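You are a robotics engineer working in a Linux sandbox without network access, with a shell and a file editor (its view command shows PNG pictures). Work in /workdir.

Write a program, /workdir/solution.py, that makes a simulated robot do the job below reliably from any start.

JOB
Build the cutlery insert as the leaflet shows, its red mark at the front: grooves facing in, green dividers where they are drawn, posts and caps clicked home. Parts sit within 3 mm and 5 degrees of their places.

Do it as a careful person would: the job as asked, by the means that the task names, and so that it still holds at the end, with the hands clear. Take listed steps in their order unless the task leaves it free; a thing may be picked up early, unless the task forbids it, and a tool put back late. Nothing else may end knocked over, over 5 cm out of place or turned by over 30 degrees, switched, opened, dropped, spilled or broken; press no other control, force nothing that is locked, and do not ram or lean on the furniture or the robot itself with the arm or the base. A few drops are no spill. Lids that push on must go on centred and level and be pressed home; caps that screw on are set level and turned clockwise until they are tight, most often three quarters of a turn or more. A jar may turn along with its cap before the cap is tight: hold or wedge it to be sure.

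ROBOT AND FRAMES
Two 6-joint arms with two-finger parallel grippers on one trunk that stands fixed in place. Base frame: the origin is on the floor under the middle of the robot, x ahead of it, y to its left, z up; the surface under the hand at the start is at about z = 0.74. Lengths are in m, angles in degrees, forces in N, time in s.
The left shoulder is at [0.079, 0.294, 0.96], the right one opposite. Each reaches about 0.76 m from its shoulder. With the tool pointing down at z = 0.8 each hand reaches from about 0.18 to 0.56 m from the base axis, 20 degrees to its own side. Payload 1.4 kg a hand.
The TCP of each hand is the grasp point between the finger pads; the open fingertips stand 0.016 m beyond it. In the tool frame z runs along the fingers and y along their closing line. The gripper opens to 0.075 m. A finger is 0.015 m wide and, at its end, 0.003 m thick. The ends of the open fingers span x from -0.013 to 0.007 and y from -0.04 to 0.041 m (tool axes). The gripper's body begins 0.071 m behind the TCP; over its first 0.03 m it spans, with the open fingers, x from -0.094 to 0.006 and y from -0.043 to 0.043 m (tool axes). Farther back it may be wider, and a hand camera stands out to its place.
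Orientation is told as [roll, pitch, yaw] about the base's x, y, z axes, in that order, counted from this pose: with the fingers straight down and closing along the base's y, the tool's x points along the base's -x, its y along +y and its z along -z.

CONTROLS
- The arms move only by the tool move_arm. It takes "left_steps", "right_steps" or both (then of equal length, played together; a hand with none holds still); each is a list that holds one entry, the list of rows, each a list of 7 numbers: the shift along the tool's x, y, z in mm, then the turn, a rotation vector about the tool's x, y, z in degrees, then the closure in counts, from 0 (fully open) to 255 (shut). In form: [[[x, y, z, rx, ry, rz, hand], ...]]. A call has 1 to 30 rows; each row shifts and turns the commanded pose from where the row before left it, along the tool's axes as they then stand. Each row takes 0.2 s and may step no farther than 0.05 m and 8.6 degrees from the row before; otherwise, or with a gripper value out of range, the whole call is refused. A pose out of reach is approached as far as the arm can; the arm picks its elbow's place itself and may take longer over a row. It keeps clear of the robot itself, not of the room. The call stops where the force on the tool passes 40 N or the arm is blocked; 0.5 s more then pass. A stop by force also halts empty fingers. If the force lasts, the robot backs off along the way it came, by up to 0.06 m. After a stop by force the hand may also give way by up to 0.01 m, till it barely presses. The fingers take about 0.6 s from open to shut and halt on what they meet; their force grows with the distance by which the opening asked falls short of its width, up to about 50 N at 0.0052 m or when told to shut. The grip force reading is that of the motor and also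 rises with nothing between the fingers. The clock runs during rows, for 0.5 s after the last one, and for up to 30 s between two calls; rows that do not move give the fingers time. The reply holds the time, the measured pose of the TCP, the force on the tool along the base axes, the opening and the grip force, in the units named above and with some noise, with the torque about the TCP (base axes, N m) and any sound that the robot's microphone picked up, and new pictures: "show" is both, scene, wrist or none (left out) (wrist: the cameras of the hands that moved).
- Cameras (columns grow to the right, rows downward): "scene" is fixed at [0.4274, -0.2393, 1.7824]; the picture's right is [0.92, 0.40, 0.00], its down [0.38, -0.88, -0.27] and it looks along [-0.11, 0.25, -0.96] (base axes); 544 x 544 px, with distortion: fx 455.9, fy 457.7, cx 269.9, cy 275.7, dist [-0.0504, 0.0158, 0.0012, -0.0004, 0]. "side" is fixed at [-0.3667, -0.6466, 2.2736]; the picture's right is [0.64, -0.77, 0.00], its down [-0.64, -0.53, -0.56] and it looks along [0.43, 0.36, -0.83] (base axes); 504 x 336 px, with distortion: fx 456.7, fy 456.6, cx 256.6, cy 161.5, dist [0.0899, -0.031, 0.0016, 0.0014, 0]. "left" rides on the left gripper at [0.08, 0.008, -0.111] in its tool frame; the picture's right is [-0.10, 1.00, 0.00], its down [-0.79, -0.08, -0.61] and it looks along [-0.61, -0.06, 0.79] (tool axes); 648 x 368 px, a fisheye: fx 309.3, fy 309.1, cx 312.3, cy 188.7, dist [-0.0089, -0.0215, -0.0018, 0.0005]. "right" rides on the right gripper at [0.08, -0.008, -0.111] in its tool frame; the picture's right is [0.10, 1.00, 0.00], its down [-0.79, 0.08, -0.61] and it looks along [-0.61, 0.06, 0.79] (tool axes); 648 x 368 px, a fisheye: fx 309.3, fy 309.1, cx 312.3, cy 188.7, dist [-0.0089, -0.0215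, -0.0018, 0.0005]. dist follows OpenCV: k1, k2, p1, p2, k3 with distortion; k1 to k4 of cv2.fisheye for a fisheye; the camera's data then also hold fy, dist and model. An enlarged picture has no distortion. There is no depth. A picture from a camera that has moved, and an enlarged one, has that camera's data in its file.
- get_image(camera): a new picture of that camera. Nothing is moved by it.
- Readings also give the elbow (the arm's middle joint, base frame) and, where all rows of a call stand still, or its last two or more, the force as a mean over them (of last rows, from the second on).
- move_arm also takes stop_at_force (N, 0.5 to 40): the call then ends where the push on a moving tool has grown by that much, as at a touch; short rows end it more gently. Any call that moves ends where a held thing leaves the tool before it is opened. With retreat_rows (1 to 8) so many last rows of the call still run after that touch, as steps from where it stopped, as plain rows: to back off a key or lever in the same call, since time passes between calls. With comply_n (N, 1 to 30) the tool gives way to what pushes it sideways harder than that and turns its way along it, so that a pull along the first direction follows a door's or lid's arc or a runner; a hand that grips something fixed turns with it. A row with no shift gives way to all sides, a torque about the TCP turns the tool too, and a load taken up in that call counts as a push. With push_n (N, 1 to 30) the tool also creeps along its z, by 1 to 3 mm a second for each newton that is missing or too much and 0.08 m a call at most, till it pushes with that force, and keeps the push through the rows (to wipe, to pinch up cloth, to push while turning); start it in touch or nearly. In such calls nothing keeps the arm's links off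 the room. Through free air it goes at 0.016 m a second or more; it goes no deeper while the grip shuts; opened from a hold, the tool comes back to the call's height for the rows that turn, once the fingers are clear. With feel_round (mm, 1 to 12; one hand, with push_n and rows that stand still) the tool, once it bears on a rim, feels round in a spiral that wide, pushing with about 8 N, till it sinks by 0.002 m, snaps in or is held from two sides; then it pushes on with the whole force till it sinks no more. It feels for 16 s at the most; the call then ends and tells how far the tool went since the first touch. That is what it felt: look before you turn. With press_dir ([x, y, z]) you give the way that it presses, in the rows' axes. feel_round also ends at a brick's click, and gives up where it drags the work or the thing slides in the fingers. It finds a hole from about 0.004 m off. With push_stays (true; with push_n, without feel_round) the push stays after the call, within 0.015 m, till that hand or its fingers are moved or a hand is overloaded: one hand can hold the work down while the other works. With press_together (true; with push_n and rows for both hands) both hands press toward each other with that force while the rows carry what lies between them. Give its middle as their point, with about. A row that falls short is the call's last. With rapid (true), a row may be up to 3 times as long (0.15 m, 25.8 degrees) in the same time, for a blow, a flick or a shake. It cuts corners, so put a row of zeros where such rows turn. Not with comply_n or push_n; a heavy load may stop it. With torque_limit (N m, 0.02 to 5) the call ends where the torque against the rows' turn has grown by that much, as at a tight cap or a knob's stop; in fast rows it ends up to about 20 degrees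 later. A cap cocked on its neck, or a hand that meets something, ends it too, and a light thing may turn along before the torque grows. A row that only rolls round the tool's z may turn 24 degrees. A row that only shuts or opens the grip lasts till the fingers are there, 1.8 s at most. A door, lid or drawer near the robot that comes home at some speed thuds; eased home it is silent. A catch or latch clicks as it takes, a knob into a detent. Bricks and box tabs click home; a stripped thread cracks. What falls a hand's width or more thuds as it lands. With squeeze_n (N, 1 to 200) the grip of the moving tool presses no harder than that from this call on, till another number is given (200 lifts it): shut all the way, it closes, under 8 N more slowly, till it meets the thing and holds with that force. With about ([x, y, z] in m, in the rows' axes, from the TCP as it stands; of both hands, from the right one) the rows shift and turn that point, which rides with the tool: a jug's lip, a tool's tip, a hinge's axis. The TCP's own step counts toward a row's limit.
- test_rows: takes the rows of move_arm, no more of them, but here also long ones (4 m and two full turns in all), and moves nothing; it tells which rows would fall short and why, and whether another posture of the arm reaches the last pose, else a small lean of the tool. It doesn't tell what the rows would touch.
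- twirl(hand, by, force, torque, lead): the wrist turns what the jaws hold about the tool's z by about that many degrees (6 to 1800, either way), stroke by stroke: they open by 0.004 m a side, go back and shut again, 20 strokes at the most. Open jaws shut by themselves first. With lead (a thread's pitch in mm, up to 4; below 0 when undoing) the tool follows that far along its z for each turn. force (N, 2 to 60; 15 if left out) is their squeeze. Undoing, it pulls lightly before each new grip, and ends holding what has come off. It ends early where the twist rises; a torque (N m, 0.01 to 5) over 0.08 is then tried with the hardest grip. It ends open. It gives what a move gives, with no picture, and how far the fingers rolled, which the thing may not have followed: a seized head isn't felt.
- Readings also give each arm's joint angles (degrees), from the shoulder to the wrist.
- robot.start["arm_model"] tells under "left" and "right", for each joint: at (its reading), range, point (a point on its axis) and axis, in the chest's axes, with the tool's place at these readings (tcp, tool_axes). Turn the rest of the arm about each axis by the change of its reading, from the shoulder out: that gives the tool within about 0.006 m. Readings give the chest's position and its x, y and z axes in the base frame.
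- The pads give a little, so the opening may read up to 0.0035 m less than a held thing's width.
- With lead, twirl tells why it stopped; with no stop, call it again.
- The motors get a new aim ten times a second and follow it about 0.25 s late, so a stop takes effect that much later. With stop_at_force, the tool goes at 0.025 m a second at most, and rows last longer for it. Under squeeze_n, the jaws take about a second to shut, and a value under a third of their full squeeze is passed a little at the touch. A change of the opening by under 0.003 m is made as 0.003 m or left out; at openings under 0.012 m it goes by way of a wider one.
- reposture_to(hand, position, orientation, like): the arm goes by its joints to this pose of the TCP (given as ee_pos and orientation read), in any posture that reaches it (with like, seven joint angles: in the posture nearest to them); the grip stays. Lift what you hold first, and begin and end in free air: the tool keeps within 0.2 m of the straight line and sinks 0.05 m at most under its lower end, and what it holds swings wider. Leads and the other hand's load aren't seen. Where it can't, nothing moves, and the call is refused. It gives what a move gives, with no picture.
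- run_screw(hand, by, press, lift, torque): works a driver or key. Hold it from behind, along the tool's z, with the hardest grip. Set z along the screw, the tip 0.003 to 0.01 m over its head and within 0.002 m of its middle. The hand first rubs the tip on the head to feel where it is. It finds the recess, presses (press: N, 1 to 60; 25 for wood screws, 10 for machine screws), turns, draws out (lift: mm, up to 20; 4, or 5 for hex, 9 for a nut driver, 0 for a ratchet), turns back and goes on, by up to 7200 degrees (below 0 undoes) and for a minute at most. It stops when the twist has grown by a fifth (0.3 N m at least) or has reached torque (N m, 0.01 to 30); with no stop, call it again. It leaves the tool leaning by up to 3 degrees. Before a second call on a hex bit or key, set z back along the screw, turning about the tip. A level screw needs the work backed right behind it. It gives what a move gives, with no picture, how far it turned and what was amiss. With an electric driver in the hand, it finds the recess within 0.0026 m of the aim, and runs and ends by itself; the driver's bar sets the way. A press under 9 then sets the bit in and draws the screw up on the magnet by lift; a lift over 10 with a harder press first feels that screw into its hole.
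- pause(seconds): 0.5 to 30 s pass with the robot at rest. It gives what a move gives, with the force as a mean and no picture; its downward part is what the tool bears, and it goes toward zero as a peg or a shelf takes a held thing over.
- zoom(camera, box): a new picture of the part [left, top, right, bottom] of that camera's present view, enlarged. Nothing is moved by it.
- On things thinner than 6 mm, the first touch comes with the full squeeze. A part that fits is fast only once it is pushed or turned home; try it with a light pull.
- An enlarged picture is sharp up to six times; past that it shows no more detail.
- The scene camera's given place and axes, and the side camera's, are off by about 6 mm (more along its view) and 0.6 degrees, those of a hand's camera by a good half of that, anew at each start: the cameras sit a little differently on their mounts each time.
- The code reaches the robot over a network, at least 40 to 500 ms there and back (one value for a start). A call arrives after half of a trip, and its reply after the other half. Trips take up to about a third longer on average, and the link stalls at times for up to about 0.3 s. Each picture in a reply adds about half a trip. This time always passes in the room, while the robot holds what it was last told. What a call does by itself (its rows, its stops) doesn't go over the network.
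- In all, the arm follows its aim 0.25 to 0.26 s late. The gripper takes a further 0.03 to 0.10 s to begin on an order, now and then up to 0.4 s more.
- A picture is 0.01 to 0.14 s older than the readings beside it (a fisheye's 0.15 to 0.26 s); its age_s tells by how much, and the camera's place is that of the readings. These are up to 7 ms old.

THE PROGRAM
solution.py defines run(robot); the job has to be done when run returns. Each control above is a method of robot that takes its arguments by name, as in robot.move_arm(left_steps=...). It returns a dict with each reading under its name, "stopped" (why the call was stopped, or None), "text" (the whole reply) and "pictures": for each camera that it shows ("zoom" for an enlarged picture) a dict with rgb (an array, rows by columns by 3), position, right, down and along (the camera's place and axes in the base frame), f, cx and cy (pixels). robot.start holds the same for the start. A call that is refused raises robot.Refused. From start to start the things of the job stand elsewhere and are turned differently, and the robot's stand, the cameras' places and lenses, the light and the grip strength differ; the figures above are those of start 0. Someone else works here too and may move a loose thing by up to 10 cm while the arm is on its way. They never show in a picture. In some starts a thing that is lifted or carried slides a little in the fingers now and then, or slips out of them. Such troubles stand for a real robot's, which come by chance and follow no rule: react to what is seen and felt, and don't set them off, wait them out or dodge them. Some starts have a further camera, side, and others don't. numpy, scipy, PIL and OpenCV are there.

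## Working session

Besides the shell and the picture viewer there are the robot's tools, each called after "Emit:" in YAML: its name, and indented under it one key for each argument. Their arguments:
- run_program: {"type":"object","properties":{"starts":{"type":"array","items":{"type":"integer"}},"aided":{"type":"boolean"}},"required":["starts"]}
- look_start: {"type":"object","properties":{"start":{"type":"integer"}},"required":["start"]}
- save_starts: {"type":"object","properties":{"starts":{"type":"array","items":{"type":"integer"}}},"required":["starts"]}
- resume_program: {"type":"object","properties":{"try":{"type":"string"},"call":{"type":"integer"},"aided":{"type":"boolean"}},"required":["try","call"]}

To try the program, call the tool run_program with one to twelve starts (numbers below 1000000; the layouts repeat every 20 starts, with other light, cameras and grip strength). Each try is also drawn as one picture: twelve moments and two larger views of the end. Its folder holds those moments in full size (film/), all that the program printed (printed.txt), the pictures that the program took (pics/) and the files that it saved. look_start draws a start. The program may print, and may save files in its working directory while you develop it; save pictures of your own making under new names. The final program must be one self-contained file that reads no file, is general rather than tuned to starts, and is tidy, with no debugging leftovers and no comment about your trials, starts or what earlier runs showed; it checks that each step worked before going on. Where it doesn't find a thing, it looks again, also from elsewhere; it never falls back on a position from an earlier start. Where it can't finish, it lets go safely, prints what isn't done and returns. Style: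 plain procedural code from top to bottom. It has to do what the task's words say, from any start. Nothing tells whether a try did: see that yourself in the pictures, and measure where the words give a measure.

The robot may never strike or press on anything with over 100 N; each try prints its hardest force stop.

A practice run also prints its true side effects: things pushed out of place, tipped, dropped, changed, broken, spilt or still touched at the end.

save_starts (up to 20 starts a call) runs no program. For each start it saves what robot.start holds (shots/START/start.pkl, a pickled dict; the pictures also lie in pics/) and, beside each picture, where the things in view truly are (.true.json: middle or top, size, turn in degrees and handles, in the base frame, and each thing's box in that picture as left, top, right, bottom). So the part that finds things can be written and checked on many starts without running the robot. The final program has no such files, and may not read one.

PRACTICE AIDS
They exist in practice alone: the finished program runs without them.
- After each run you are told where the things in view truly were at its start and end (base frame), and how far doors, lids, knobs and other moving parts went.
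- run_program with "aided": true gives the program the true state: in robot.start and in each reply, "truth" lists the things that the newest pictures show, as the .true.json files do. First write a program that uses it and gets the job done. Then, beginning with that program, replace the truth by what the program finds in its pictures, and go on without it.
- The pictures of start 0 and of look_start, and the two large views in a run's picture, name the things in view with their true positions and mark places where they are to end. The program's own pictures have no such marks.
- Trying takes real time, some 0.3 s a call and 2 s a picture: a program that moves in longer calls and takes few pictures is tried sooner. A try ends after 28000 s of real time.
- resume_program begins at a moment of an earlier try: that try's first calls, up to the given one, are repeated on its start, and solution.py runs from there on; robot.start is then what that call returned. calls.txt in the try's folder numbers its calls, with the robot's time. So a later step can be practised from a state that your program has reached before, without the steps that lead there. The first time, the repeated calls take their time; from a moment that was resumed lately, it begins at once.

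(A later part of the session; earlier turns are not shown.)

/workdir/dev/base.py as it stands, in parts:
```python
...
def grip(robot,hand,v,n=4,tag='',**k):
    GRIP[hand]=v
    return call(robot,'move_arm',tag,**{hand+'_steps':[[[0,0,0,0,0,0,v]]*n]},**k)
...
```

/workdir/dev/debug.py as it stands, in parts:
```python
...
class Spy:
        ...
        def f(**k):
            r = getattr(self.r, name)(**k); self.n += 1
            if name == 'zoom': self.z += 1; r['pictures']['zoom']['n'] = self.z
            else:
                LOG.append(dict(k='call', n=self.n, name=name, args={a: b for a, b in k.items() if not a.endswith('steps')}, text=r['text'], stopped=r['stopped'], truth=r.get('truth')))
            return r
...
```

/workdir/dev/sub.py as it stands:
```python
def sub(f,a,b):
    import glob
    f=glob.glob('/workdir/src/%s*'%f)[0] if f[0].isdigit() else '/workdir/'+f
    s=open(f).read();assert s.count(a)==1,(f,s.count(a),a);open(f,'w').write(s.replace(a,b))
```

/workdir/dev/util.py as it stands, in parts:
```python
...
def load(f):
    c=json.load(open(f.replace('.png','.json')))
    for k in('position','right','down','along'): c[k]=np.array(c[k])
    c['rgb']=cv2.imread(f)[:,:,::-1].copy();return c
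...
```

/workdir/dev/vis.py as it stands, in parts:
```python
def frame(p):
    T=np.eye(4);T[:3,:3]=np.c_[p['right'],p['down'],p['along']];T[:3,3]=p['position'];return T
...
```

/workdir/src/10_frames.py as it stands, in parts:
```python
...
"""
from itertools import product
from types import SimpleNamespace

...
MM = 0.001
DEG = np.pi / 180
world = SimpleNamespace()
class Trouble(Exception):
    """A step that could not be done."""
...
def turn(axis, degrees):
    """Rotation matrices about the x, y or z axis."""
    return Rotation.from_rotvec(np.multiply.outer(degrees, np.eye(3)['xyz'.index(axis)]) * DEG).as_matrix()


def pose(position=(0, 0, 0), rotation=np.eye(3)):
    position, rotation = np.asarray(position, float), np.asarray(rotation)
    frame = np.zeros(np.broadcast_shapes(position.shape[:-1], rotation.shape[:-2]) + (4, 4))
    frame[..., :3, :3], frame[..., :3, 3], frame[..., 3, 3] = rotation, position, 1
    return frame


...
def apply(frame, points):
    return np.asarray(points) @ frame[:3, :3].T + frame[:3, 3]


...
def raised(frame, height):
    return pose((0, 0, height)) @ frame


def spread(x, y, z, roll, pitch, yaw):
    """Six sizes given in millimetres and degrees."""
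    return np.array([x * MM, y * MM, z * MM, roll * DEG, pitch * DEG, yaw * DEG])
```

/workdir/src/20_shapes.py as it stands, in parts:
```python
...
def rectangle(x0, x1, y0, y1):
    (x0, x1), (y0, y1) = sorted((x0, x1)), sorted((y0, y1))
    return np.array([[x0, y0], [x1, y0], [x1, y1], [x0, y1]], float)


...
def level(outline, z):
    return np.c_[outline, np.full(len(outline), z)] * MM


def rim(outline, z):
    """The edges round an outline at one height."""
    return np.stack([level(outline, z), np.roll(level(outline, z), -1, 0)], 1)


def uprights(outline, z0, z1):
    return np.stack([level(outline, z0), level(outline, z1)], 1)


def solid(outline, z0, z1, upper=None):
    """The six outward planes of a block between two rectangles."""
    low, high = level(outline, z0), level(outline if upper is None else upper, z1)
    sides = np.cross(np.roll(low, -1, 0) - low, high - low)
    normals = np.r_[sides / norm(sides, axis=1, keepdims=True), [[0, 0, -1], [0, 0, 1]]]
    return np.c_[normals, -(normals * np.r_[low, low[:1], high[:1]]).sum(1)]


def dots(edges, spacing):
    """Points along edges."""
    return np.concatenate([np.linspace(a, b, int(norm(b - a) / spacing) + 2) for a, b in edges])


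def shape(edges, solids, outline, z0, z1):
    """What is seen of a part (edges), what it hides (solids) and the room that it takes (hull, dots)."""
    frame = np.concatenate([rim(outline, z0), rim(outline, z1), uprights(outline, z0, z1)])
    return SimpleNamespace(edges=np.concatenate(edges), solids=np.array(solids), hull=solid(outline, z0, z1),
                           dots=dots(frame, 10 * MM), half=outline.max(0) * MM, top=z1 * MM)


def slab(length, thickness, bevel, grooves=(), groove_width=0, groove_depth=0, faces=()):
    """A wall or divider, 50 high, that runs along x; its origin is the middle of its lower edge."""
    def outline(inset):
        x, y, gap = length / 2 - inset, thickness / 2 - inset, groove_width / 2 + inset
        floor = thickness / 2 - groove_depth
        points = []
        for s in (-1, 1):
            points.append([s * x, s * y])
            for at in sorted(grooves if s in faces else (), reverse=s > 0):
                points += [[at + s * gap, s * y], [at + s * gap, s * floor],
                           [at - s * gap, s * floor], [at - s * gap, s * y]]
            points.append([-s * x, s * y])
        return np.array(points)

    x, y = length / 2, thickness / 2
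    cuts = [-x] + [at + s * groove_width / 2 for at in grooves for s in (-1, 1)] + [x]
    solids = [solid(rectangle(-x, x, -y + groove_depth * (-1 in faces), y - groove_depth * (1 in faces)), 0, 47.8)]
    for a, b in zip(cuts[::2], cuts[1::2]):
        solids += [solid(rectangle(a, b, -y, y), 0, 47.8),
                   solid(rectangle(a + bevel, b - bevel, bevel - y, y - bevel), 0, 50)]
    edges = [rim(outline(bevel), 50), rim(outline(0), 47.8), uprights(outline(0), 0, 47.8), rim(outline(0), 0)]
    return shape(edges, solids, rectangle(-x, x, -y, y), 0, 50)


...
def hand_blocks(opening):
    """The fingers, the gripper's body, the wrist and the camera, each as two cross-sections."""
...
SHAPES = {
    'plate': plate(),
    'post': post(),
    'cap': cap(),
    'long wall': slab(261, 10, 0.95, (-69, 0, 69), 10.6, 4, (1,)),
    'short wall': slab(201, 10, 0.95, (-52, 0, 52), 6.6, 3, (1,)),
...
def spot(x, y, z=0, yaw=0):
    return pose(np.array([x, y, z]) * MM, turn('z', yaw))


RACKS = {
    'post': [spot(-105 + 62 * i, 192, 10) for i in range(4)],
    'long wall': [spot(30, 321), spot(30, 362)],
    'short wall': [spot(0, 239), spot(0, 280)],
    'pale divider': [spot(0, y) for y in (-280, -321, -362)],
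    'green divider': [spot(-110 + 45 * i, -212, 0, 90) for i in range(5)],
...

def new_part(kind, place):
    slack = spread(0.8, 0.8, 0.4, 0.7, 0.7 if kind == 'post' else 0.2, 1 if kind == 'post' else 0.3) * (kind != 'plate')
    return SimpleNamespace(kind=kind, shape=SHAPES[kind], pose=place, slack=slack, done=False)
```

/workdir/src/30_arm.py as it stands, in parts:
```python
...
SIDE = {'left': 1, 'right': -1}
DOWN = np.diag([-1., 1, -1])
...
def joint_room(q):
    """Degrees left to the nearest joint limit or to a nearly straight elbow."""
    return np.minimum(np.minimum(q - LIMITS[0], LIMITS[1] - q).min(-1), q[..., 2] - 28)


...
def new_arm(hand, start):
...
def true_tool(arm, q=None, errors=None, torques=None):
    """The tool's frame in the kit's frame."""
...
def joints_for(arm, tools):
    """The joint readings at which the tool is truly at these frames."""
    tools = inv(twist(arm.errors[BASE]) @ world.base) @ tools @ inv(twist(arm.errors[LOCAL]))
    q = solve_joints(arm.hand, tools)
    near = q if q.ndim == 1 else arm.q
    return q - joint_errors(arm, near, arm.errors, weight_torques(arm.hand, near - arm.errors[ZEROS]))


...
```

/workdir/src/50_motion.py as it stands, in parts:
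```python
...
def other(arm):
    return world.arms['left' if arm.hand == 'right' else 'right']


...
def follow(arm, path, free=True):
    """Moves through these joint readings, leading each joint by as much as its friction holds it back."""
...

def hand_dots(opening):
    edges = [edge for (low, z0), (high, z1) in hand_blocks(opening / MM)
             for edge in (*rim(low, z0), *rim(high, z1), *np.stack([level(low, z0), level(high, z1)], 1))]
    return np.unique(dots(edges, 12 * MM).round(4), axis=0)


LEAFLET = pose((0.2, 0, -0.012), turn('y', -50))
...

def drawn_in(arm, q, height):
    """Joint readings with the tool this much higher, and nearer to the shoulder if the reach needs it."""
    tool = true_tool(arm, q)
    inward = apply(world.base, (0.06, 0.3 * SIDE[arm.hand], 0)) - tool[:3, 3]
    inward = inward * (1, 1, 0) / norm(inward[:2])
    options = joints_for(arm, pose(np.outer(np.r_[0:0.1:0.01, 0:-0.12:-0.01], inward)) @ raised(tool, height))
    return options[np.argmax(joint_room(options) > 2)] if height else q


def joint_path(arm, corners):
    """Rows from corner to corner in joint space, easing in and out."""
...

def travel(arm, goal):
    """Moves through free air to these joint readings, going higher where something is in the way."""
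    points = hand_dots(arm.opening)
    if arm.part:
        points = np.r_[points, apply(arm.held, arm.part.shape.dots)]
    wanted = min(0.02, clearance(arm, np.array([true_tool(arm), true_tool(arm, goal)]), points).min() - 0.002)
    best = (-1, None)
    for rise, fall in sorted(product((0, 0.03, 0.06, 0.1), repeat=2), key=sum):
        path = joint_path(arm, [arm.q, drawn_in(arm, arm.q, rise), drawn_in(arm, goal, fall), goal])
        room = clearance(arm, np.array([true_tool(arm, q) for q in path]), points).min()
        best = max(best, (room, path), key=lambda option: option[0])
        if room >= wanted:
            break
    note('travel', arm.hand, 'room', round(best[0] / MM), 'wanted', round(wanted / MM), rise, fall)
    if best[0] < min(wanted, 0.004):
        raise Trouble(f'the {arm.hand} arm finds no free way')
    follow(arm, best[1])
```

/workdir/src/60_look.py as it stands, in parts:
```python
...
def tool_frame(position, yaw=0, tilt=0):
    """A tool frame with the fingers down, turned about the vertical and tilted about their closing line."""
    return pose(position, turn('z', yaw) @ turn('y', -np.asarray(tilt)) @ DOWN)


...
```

View /workdir/v/a.png

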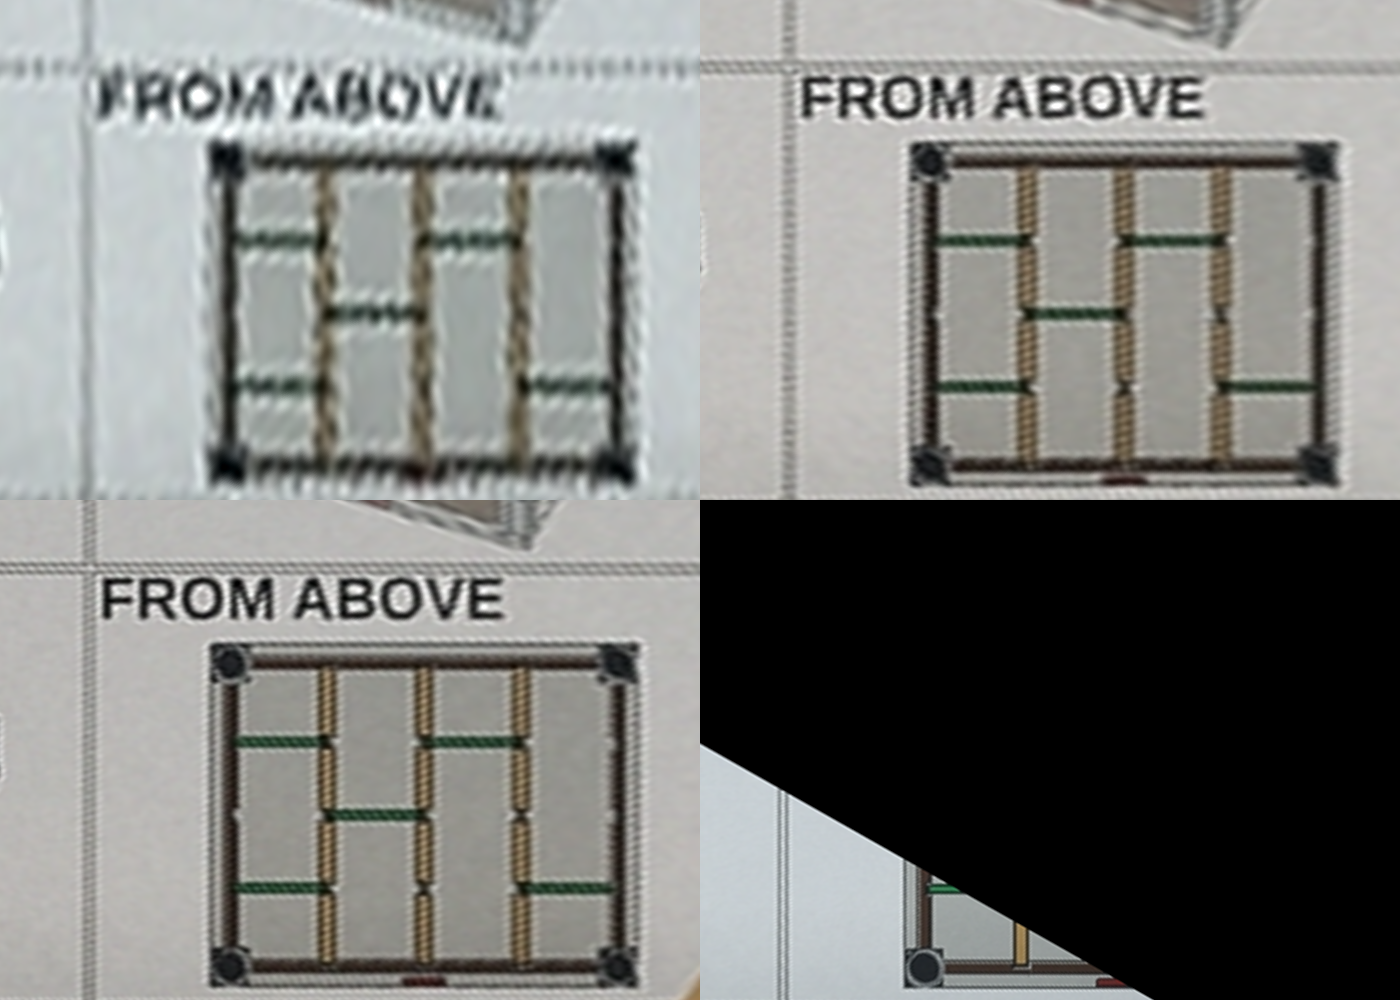

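```bash
cd /workdir
python3 - <<'E'
import sys;sys.path.insert(0,'dev')
from sub import sub
sub('10',"from itertools import product\n","from functools import lru_cache\nfrom itertools import product\n")
sub('20','''    solids = [solid(rectangle(-x, x, -y + groove_depth * (-1 in faces), y - groove_depth * (1 in faces)), 0, 47.8)]
    for a, b in zip(cuts[::2], cuts[1::2]):
        solids += [solid(rectangle(a, b, -y, y), 0, 47.8),
                   solid(rectangle(a + bevel, b - bevel, bevel - y, y - bevel), 0, 50)]
    edges = [rim(outline(bevel), 50), rim(outline(0), 47.8), uprights(outline(0), 0, 47.8), rim(outline(0), 0)]
''','''    solids = [solid(rectangle(-x, x, -y + groove_depth * (-1 in faces), y - groove_depth * (1 in faces)), 2.2, 47.8)]
    for a, b in zip(cuts[::2], cuts[1::2]):
        solids += [solid(rectangle(a, b, -y, y), 2.2, 47.8),
                   solid(rectangle(a + bevel, b - bevel, bevel - y, y - bevel), 0, 50)]
    edges = [rim(outline(bevel), 50), rim(outline(0), 47.8), uprights(outline(0), 2.2, 47.8), rim(outline(bevel), 0)]
''')
sub('20','''    slack = spread(0.8, 0.8, 0.4, 0.7, 0.7 if kind == 'post' else 0.2, 1 if kind == 'post' else 0.3) * (kind != 'plate')
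''','''    slack = {'plate': np.zeros(6), 'post': spread(0.8, 0.8, 0.4, 0.7, 0.7, 1),
             'cap': spread(2, 2, 0.4, 0.3, 0.3, 0.3)}.get(kind, spread(0.8, 0.8, 0.4, 0.7, 0.2, 0.3))
''')
s=open('src/50_motion.py').read()
a=s.index('def hand_dots');b=s.index('def drawn_in')
s=s[:a]+'''@lru_cache
def hand_dots(opening):
    """Points along the edges of a hand whose fingers are so many millimetres apart."""
    edges = [edge for (low, z0), (high, z1) in hand_blocks(opening)
             for edge in (*rim(low, z0), *rim(high, z1), *np.stack([level(low, z0), level(high, z1)], 1))]
    return np.unique(dots(edges, 12 * MM).round(4), axis=0)


def clearance(tools, points, leave_out, hulls=()):
    """For each tool frame, the least distance from points of the tool to anything else."""
    hulls = [*hulls, *SURROUNDINGS, ROBOT_STAND @ inv(world.base)]
    hulls += [part.shape.hull @ inv(part.pose) for part in world.parts if part is not leave_out]
    points = (points @ tools[:, :3, :3].transpose(0, 2, 1) + tools[:, None, :3, 3]).transpose(0, 2, 1)
    return np.min([(planes[:, :3] @ points + planes[:, 3:]).max(1).min(1) for planes in hulls], axis=0)


'''+s[b:s.index('def travel')]+'''def travel(arm, goal):
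    """Moves through free air to these joint readings, going higher where something is in the way."""
    points = hand_dots(round(arm.opening / MM))
    if arm.part:
        points = np.r_[points, apply(arm.held, arm.part.shape.dots)]
    other_hand = solid(rectangle(-100, 105, -70, 70), -200, 16) @ inv(true_tool(other(arm)))
    options = []
    for rise, fall in sorted(product((0, 0.03, 0.06, 0.1), repeat=2), key=sum):
        path = joint_path(arm, [arm.q, drawn_in(arm, arm.q, rise), drawn_in(arm, goal, fall), goal])
        tools = np.array([true_tool(arm, q) for q in [arm.q] + path])
        room = clearance(tools, points, arm.part, [other_hand])
        wanted = [room[end] - 0.002 + 0.15 * norm(tools[:, :3, 3] - tools[end, :3, 3], axis=1) for end in (0, -1)]
        options.append(((np.minimum(np.minimum(*wanted), 0.02) - room).max(), path))
        if options[-1][0] <= 0:
            break
    lacking, path = min(options, key=lambda option: option[0])
    if lacking > 0: note('travel', arm.hand, 'lacking', round(lacking / MM))
    if lacking > 0.012:
        raise Trouble(f'the {arm.hand} arm finds no free way')
    follow(arm, path)


'''
open('src/50_motion.py','w').write(s)
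sub('20','''def new_part(''','''LEAFLET = pose((0.222, 0, 0), turn('y', -60))
SURROUNDINGS = [solid(rectangle(-900, 900, -900, 900), -200, -12), solid(rectangle(-140, 193, -375, 375), -12, 0),
                solid(rectangle(-20, 300, -215, 215), -200, 0) @ inv(LEAFLET),
                solid(rectangle(-130, 112, 178, 375), 0, 14), solid(rectangle(112, 172, 305, 375), 0, 14),
                solid(rectangle(-125, 85, -255, -172), 0, 14), solid(rectangle(-118, 118, -375, -265), 0, 14)]
ROBOT_STAND = solid(rectangle(-300, 180, -470, 470), 0, 850)


def new_part(''')
E
cat > src/70_plan.py <<'E'
# ---------------------------------------------------------------- choosing a hand and a grip

DETOUR = 6


def place_for(frame, entry, turns=(0,), final=True, leans=(0,)):
    """Where a part is to go: it meets its slot or hole this much higher, and may be turned by any of the turns."""
    return SimpleNamespace(frame=frame, entry=entry * MM, turns=turns, final=final, leans=leans)


def opening_for(width):
    return min(width + 22, 75)


@lru_cache
def grip_sets(kind):
    """For each width by which a part can be held: the tool frames in the part's frame, and how little each is liked."""
    def grips(width, yaws, offsets, tilts, height, pad):
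        yaw, along, tilt = np.array(list(product(yaws, offsets, tilts)), float).T
        tools = tool_frame(np.c_[along, 0 * along, 0 * along + height] * MM, yaw, tilt) @ pose(-np.array(pad) * MM)
        if kind == 'cap':
            tools[:, :3, 3] -= turn('z', yaw)[..., 0] * (8 - tilt[:, None] / 9) * MM
        points = np.array([apply(tool, hand_dots(opening_for(width))) for tool in tools])
        free = (points @ body.hull[:, :3].T + body.hull[:, 3]).max(2).min(1) > 4 * MM
        return width, tools[free], ((along / 50) ** 2 + ((tilt - 10) / 25) ** 2 + 1.5 * (width > 50))[free]

    body = SHAPES[kind]
    length, thickness = np.round(2 * body.half / MM)
    if kind == 'post':
        return [grips(thickness, range(0, 360, 90), (0,), range(0, 56, 5), 30, (-2, 0, 6))]
    if kind == 'cap':
        return [grips(thickness, range(0, 360, 15), (0,), range(0, 46, 5), 2.5, (7, 0, 16))]
    offsets = [at for at in (0, -12, 12, -34, 34, -68, 68, -98, 98) if abs(at) < length / 2 - 18]
    sets = [grips(thickness, (0, 180), offsets, range(-20, 41, 5), 38, (-2, 0, 8))]
    if length < 70:
        sets.append(grips(length, (90, 270), (0,), range(0, 46, 5), 42, (-2, 0, 10)))
    return sets


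def leaned(frame, lean):
    """A frame tipped toward the robot about its own origin."""
    return pose(frame[:3, 3], turn('y', -lean) @ frame[:3, :3])


def strain(arm, tools):
    """How awkward these tool frames are for the arm: nothing, more, or endless where they are out of reach."""
    q = joints_for(arm, tools)
    room = joint_room(q)
    return np.where(room > 0, (np.maximum(62 - q[..., 2], 0) / 12) ** 2 + np.maximum(6 - room, 0) / 3, np.inf)


def best_carry(part, start, place):
    """The easiest way for one hand to take the part from a pose to a place, or None."""
    options = []
    for arm, (width, grips, dislike) in product(world.arms.values(), grip_sets(part.kind)):
        taking = dislike + np.maximum(strain(arm, start @ grips), strain(arm, raised(start, 0.028) @ grips))
        some = np.flatnonzero(taking < np.inf)
        some = some[clearance(raised(start, 0.003) @ grips[some], hand_dots(opening_for(width)), part) > 2.5 * MM]
        for angle, lean in product(place.turns, place.leans) if len(some) else ():
            end = place.frame @ pose(rotation=turn('z', angle))
            mouth = leaned(raised(end, place.entry), lean)
            release = mouth if lean else raised(end, 0.02 * (width > 50))
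            placing = np.maximum(strain(arm, raised(mouth, 0.02) @ grips[some]), strain(arm, release @ grips[some]))
            costs = taking[some] + 1.5 * placing + (1.5 + lean / 8) * (lean > 0)
            options += [SimpleNamespace(cost=cost, arm=arm, grip=grip, width=width, end=end, mouth=mouth, release=release,
                                        lean=lean, place=place) for cost, grip in zip(costs, grips[some]) if cost < np.inf]
    for carry in sorted(options, key=lambda option: option.cost)[:400]:
        tool = raised(carry.release, 0.003) @ carry.grip
        if clearance(tool[None], hand_dots(opening_for(carry.width)), part)[0] > 2.5 * MM:
            return carry
    return None


def best_route(parts, place, stations=()):
    """The part to take and its first carry on the easiest way to the place, by way of a station if need be."""
    routes = [(carry.cost, part, carry) for part in parts for carry in [best_carry(part, part.pose, place)] if carry]
    if min([route[0] for route in routes], default=np.inf) > DETOUR:
        for station in stations:
            second = best_carry(parts[0], station.frame, place)
            for part in parts if second else ():
                first = best_carry(part, part.pose, station)
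                if first:
                    routes.append((first.cost + second.cost + DETOUR, part, first))
    if not routes:
        raise Trouble(f'no hand can bring a {parts[0].kind} to its place')
    return min(routes, key=lambda route: route[0])[1:]


E
cat > dev/plan.py <<'E'
import sys,glob,pickle,time
exec(''.join(open(f).read() for f in sorted(glob.glob('/workdir/src/*.py'))))
np.set_printoptions(precision=0,suppress=True)
def note(*a): pass
def setup(x0,y0):
    st=pickle.load(open('/workdir/shots/0/start.pkl','rb'))
    world.base=inv(pose((x0,y0,.752)));world.arms={h:new_arm(h,st) for h in SIDE}
    world.parts=[new_part('plate',np.eye(4))]+[new_part(k,p) for k in RACKS for p in RACKS[k]]
def tell(part,c):
    q=[joints_for(c.arm,f@c.grip)[2] for f in (part.pose,c.mouth)]
    e=Rotation.from_matrix(c.grip[:3,:3]@DOWN).as_euler('ZYX',True)
    return f'{c.arm.hand[0]} c{c.cost:.1f} x{c.grip[0,3]/MM:.0f} t{-e[1]:.0f}'+(f' LEAN{c.lean}' if c.lean else '')+(' END' if c.width>50 else '')+f' q{q[0]:.0f}/{q[1]:.0f}'+('' if c.place.final else ' ->st')
def fetch(kind,place,stations=()):
    out=[]
    try:
        ps=[p for p in world.parts if p.kind==kind and not p.done]
        for _ in range(3):
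            part,c=best_route(ps,place,stations);out.append(tell(part,c));part.pose=c.end;ps=[part]
            if c.place is place: part.done=True;break
    except Trouble as t: out.append('FAIL')
    print('  ',kind[:5],place.frame[:2,3]/MM,' | '.join(out))
if __name__=='__main__':
  for x0,y0 in eval(sys.argv[1]):
    setup(x0,y0);print(x0,y0);t=time.time()
    for x, y in ((108, -138), (108, 138), (-108, -138), (-108, 138)):
        fetch('post', place_for(spot(x, y, 10), 9, (0, 90, 180, 270)), [place_for(spot(-108, -138, 10), 9, (0, 90, 180, 270), False)] * (x > 0))
    fetch('long wall', place_for(spot(108, 0, 10, 90), 50, leans=(0, 8, 12, 16, 20, 24)))
    fetch('long wall', place_for(spot(-108, 0, 10, -90), 50))
    st = [place_for(spot(0, y, 10, a), 0, final=False) for y in (0,) for a in (-120, -90, -60, 60, 90, 120, 0)]
    fetch('short wall', place_for(spot(0, -138, 10, 0), 50), st)
    fetch('short wall', place_for(spot(0, 138, 10, 180), 50), st)
    for y in (69, 0, -69):
        fetch('pale divider', place_for(spot(0, y, 10), 50, (0, 180)), [place_for(spot(0, -69, 10), 50, (0, 180), False)] * (y > -69))
    for x, y in ((52, 103.5), (52, -34.5), (0, 34.5), (-52, 103.5), (-52, -103.5)):
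        fetch('green divider', place_for(spot(x, y, 10, 90), 50, (0, 180), leans=(0,8,12,16,20)), [place_for(spot(-52, -34.5, 10, 90), 50, (0, 180), False)])
    for x, y in ((108, -138), (108, 138), (-108, -138), (-108, 138)):
        world.parts.append(new_part('cap',spot(-190,y/2,-12) if x0>.45 else spot(140,y*1.6)))
        fetch('cap', place_for(spot(x, y, 60), 7, range(0,360,15)))
    print(round(time.time()-t,1),'s')
E
python3 dev/plan.py "[(.54,.05),(.54,0),(.49,.05),(.44,.05)]"
```

```text
0.54 0.05
   post [ 108. -138.] r c4.8 x-0 t55 q48/78
   post [108. 138.] l c1.4 x-5 t35 q76/58
   post [-108. -138.] l c0.6 x-5 t30 q111/65
   post [-108.  138.] l c0.0 x-3 t15 q65/106
   long  [108.   0.] FAIL
   long  [-108.    0.] l c0.1 x-16 t15 q64/80
   short [   0. -138.] l c3.3 x-75 t40 q131/63
   short [  0. 138.] FAIL
   pale  [ 0. 69.] r c7.0 x-75 t40 q129/47
   pale  [0. 0.] r c1.9 x-41 t40 q122/67
   pale  [  0. -69.] r c0.7 x-18 t30 q103/63
   green [ 52. 104.] l c4.5 x0 t45 END q53/91
   green [ 52. -34.] r c4.7 x0 t45 END q128/54
   green [ 0. 34.] r c4.8 x-18 t30 LEAN20 q74/62
   green [-52. 104.] r c5.9 x-19 t40 LEAN12 q53/59
   green [ -52. -104.] r c2.1 x0 t30 END q64/85
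   cap [ 108. -138.] r c2.0 x-7 t45 q89/66
   cap [108. 138.] l c1.4 x-7 t40 q150/65
   cap [-108. -138.] r c0.0 x-3 t10 q97/83
   cap [-108.  138.] l c0.0 x-3 t10 q116/97
1.3 s
0.54 0
   post [ 108. -138.] r c2.6 x-0 t50 q62/79
   post [108. 138.] l c1.5 x-5 t40 q81/62
   post [-108. -138.] l c1.4 x0 t40 q85/66
   post [-108.  138.] l c0.2 x-4 t20 q71/107
   long  [108.   0.] FAIL
   long  [-108.    0.] l c0.1 x-16 t15 q67/69
   short [   0. -138.] l c0.7 x-18 t30 q102/63 ->st | r c0.7 x-18 t30 q63/88
   short [  0. 138.] FAIL
   pale  [ 0. 69.] r c2.3 x-41 t40 q122/59
   pale  [0. 0.] r c1.1 x-18 t35 q110/67
   pale  [  0. -69.] r c0.4 x-17 t25 q95/67
   green [ 52. 104.] r c0.4 x-17 t25 q106/65 ->st | l c4.3 x6 t35 LEAN12 q65/60
   green [ 52. -34.] r c3.2 x0 t40 END q127/60
   green [ 0. 34.] r c3.3 x0 t40 END q115/60
   green [-52. 104.] r c3.8 x0 t45 END q108/59
   green [ -52. -104.] r c2.1 x0 t25 END q59/87
   cap [ 108. -138.] r c1.5 x-6 t40 q106/63
   cap [108. 138.] l c1.5 x-6 t40 q143/63
   cap [-108. -138.] r c0.0 x-3 t10 q108/91
   cap [-108.  138.] l c0.0 x-3 t10 q108/91
1.4 s
0.49 0.05
   post [ 108. -138.] r c2.6 x-0 t50 q60/89
   post [108. 138.] l c0.4 x-4 t25 q79/61
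   post [-108. -138.] l c0.2 x-4 t20 q113/65
   post [-108.  138.] l c0.0 x-3 t10 q77/114
   long  [108.   0.] l c6.2 x-3 t5 LEAN24 q61/61
   long  [-108.    0.] l c0.0 x-3 t10 q68/88
   short [   0. -138.] l c1.7 x-19 t40 q129/61
   short [  0. 138.] l c1.5 x31 t5 q61/67 ->st | l c0.1 x16 t15 q63/87
   pale  [ 0. 69.] r c3.3 x-75 t40 q141/63
   pale  [0. 0.] r c1.0 x-6 t35 q120/64
   pale  [  0. -69.] r c0.2 x-17 t20 q105/64
   green [ 52. 104.] l c1.6 x6 t35 q69/58
   green [ 52. -34.] r c2.9 x0 t40 END q134/65
   green [ 0. 34.] r c3.5 x0 t45 END q129/66
   green [-52. 104.] r c3.3 x-7 t40 q79/52
   green [ -52. -104.] r c1.7 x0 t20 END q67/85
   cap [ 108. -138.] r c1.0 x4 t35 q115/67
   cap [108. 138.] l c0.6 x-3 t30 q148/68
   cap [-108. -138.] r c0.0 x-2 t10 q108/98
   cap [-108.  138.] l c0.0 x-2 t10 q127/110
1.4 s
0.44 0.05
   post [ 108. -138.] r c1.7 x-0 t40 q58/92
   post [108. 138.] l c0.0 x-3 t15 q81/64
   post [-108. -138.] l c0.0 x-3 t10 q114/67
   post [-108.  138.] l c0.0 x-3 t10 q95/126
   long  [108.   0.] l c3.7 x11 t-5 LEAN12 q59/67
   long  [-108.    0.] l c0.0 x-3 t10 q88/100
   short [   0. -138.] l c1.0 x-18 t30 q131/60
   short [  0. 138.] l c0.0 x-3 t10 q103/75 ->st | l c0.0 x3 t10 q75/92
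   pale  [ 0. 69.] r c1.6 x-19 t40 q140/62
   pale  [0. 0.] r c0.4 x-5 t25 q122/64
   pale  [  0. -69.] r c0.0 x-4 t15 q110/70
   green [ 52. 104.] l c0.3 x17 t20 q61/75
   green [ 52. -34.] l c0.8 x6 t30 q61/62
   green [ 0. 34.] r c1.0 x-6 t35 q110/66
   green [-52. 104.] r c1.0 x-6 t35 q96/63
   green [ -52. -104.] r c0.0 x-3 t10 q69/87
   cap [ 108. -138.] r c0.4 x-6 t25 q71/65
   cap [108. 138.] l c0.2 x-5 t20 q69/71
   cap [-108. -138.] r c0.2 x-5 t20 q61/121
   cap [-108.  138.] l c0.2 x-5 t20 q69/133
1.6 s
```

```bash
cd /workdir && python3 - <<'E'
import sys;sys.path.insert(0,'dev')
from sub import sub
sub('70','0.02 * (width > 50)','0.025 * (width > 50)')
sub('70','''        for station in stations:
            second = best_carry(parts[0], station.frame, place)
''','''        for station in filter(lambda station: is_free(station, parts[0]), stations):
            second = best_carry(parts[0], station.frame, place)
''')
sub('70','''def best_route(''','''def is_free(place, part):
    """Whether a slot or hole is empty, or a spot on the open has room for the part."""
    if place.entry:
        return all(norm(p.pose[:3, 3] - place.frame[:3, 3]) > 0.02 for p in world.parts[1:])
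    return clearance(raised(place.frame, 0.02)[None], part.shape.dots, part)[0] > 0.015 and all(
        norm(p.pose[:3, 3] - place.frame[:3, 3]) > 0.05 for p in world.parts if p.kind == 'cap')


def best_route(''')
s=open('dev/plan.py').read()
a=s.index("    fetch('long wall', place_for(spot(108");b=s.index("    for x, y in ((108, -138), (108, 138), (-108, -138), (-108, 138)):\n        world")
s=s[:a]+'''    st = [place_for(spot(x, y, 10, a), 0, final=False) for x in (-60,-20) for y in (-35,0,35) for a in (-120, -90, -60, 60, 90, 120, 0)]
    fetch('long wall', place_for(spot(108, 0, 10, 90), 50, leans=(0, 8, 12, 16, 20, 24)),st)
    fetch('long wall', place_for(spot(-108, 0, 10, -90), 50))
    fetch('short wall', place_for(spot(0, -138, 10, 0), 50), st)
    fetch('short wall', place_for(spot(0, 138, 10, 180), 50), st)
    for y in (69, 0, -69):
        fetch('pale divider', place_for(spot(0, y, 10), 50, (0, 180)), [place_for(spot(0, -69, 10), 50, (0, 180), False)])
    for x, y in ((52, 103.5), (52, -34.5), (0, 34.5), (-52, 103.5), (-52, -103.5)):
        fetch('green divider', place_for(spot(x, y, 10, 90), 50, (0, 180)), [place_for(spot(-52, y, 10, 90), 50, (0, 180), False) for y in (-103.5,-34.5,34.5)])
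'''+s[b:]
s=s.replace("' ->st')","f' ->st{c.end[:2,3]/MM}{np.arctan2(c.end[1,0],c.end[0,0])/DEG:.0f}')")
open('dev/plan.py','w').write(s)
E
python3 dev/plan.py "[(.54,.05),(.54,0),(.49,.05),(.49,0),(.44,.05),(.44,0),(.39,.05)]" | grep -v -e cap -e post
```

```text
0.54 0.05
   long  [108.   0.] l c0.1 x-16 t15 q64/66 ->st[-60.  35.]-120 | l c6.5 x40 t35 LEAN24 q61/59
   long  [-108.    0.] l c0.2 x-5 t20 q66/82
   short [   0. -138.] l c3.3 x-75 t40 q131/63
   short [  0. 138.] l c1.9 x9 t10 q58/69 ->st[-60.  35.]90 | l c0.1 x16 t15 q74/68
   pale  [ 0. 69.] r c7.0 x-75 t40 q129/47
   pale  [0. 0.] r c1.9 x-41 t40 q122/67
   pale  [  0. -69.] r c0.7 x-18 t30 q103/63
   green [ 52. 104.] l c4.5 x0 t45 END q53/91
   green [ 52. -34.] r c4.7 x0 t45 END q128/54
   green [ 0. 34.] r c6.8 x0 t45 END q116/48
   green [-52. 104.] r c2.1 x0 t30 END q83/67 ->st[-52. -34.]90 | l c0.3 x17 t20 q61/77
   green [ -52. -104.] r c2.1 x0 t30 END q64/85
4.8 s
0.54 0
   long  [108.   0.] l c0.1 x-16 t15 q67/70 ->st[-60.  35.]0 | r c7.7 x-41 t40 LEAN24 q91/54
   long  [-108.    0.] l c0.1 x-16 t15 q65/69
   short [   0. -138.] l c7.5 x31 t10 q43/63 ->st[-60.  35.]90 | r c0.7 x-18 t30 q65/88
   short [  0. 138.] l c8.8 x31 t10 q40/63 ->st[-60.  35.]90 | l c0.2 x5 t20 q67/65
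   pale  [ 0. 69.] r c2.3 x-41 t40 q122/59
   pale  [0. 0.] r c1.1 x-18 t35 q110/67
   pale  [  0. -69.] r c0.4 x-17 t25 q95/67
   green [ 52. 104.] FAIL
   green [ 52. -34.] r c3.2 x0 t40 END q138/60
   green [ 0. 34.] r c3.3 x0 t40 END q127/60
   green [-52. 104.] r c3.8 x0 t45 END q121/59
   green [ -52. -104.] r c1.7 x0 t20 END q70/79
3.9 s
0.49 0.05
   long  [108.   0.] l c6.2 x-3 t5 LEAN24 q61/61
   long  [-108.    0.] l c0.0 x-3 t10 q68/88
   short [   0. -138.] l c1.7 x-19 t40 q129/61
   short [  0. 138.] l c0.0 x-3 t10 q86/71 ->st[-20.  35.]-120 | l c0.0 x3 t10 q71/74
   pale  [ 0. 69.] r c3.3 x-75 t40 q141/63
   pale  [0. 0.] r c1.0 x-6 t35 q120/64
   pale  [  0. -69.] r c0.2 x-17 t20 q105/64
   green [ 52. 104.] l c1.6 x6 t35 q69/58
   green [ 52. -34.] r c2.9 x0 t40 END q134/65
   green [ 0. 34.] r c3.5 x0 t45 END q129/66
   green [-52. 104.] r c3.3 x-7 t40 q79/52
   green [ -52. -104.] r c1.7 x0 t20 END q67/85
3.2 s
0.49 0
   long  [108.   0.] l c10.7 x-2 t-0 LEAN24 q51/52
   long  [-108.    0.] l c0.0 x-3 t10 q73/76
   short [   0. -138.] l c4.7 x-75 t40 q142/54
   short [  0. 138.] l c0.3 x-3 t5 q78/59 ->st[-20.  35.]60 | l c0.3 x3 t10 q59/68
   pale  [ 0. 69.] r c1.3 x-18 t35 q124/60
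   pale  [0. 0.] r c0.4 x-17 t25 q112/67
   pale  [  0. -69.] r c0.1 x-4 t15 q92/63
   green [ 52. 104.] l c5.1 x6 t35 q46/55
   green [ 52. -34.] r c2.3 x0 t30 END q128/61
   green [ 0. 34.] r c1.4 x-7 t40 q94/65
   green [-52. 104.] r c1.2 x-6 t35 q77/61
   green [ -52. -104.] r c1.4 x-5 t25 q53/91
3.1 s
0.44 0.05
   long  [108.   0.] l c3.7 x11 t-5 LEAN12 q59/67
   long  [-108.    0.] l c0.0 x-3 t10 q88/100
   short [   0. -138.] l c1.0 x-18 t30 q131/60
   short [  0. 138.] l c0.0 x-3 t10 q103/82 ->st[-20.   0.]-120 | l c0.0 x3 t10 q82/92
   pale  [ 0. 69.] r c1.6 x-19 t40 q140/62
   pale  [0. 0.] r c0.4 x-5 t25 q122/64
   pale  [  0. -69.] r c0.0 x-4 t15 q110/70
   green [ 52. 104.] l c0.3 x17 t20 q61/75
   green [ 52. -34.] l c0.8 x6 t30 q61/62
   green [ 0. 34.] r c1.0 x-6 t35 q110/66
   green [-52. 104.] r c1.0 x-6 t35 q96/63
   green [ -52. -104.] r c0.0 x-3 t10 q69/87
1.5 s
0.44 0
   long  [108.   0.] l c6.5 x11 t-5 LEAN16 q62/66
   long  [-108.    0.] l c0.0 x-3 t10 q92/89
   short [   0. -138.] l c2.4 x-41 t40 q145/58
   short [  0. 138.] l c0.0 x-3 t10 q103/69 ->st[-20.   0.]-120 | l c0.0 x3 t10 q69/86
   pale  [ 0. 69.] r c0.6 x-6 t30 q128/64
   pale  [0. 0.] r c0.1 x-4 t15 q109/64
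   pale  [  0. -69.] r c0.0 x-3 t10 q101/74
   green [ 52. 104.] l c1.0 x6 t35 q64/78
   green [ 52. -34.] r c0.5 x-17 t25 q122/63
   green [ 0. 34.] r c0.3 x17 t20 q100/62
   green [-52. 104.] r c0.4 x-5 t25 q95/63
   green [ -52. -104.] r c0.0 x-3 t10 q74/96
3.4 s
0.39 0.05
   long  [108.   0.] l c0.7 x11 t-10 q74/67
   long  [-108.    0.] l c0.0 x-3 t10 q104/110
   short [   0. -138.] l c0.4 x-5 t25 q135/64
   short [  0. 138.] l c0.0 x-3 t10 q117/96 ->st[-20.   0.]-120 | l c0.0 x3 t10 q96/107
   pale  [ 0. 69.] r c1.0 x-18 t30 q141/60
   pale  [0. 0.] r c0.1 x-4 t15 q123/64
   pale  [  0. -69.] r c0.0 x-3 t10 q117/79
   green [ 52. 104.] l c0.1 x16 t15 q64/91
   green [ 52. -34.] r c0.2 x-5 t20 q130/64
   green [ 0. 34.] r c0.2 x-17 t20 q120/65
   green [-52. 104.] r c0.4 x-17 t25 q109/65
   green [ -52. -104.] r c0.0 x-3 t10 q88/100
2.0 s
```

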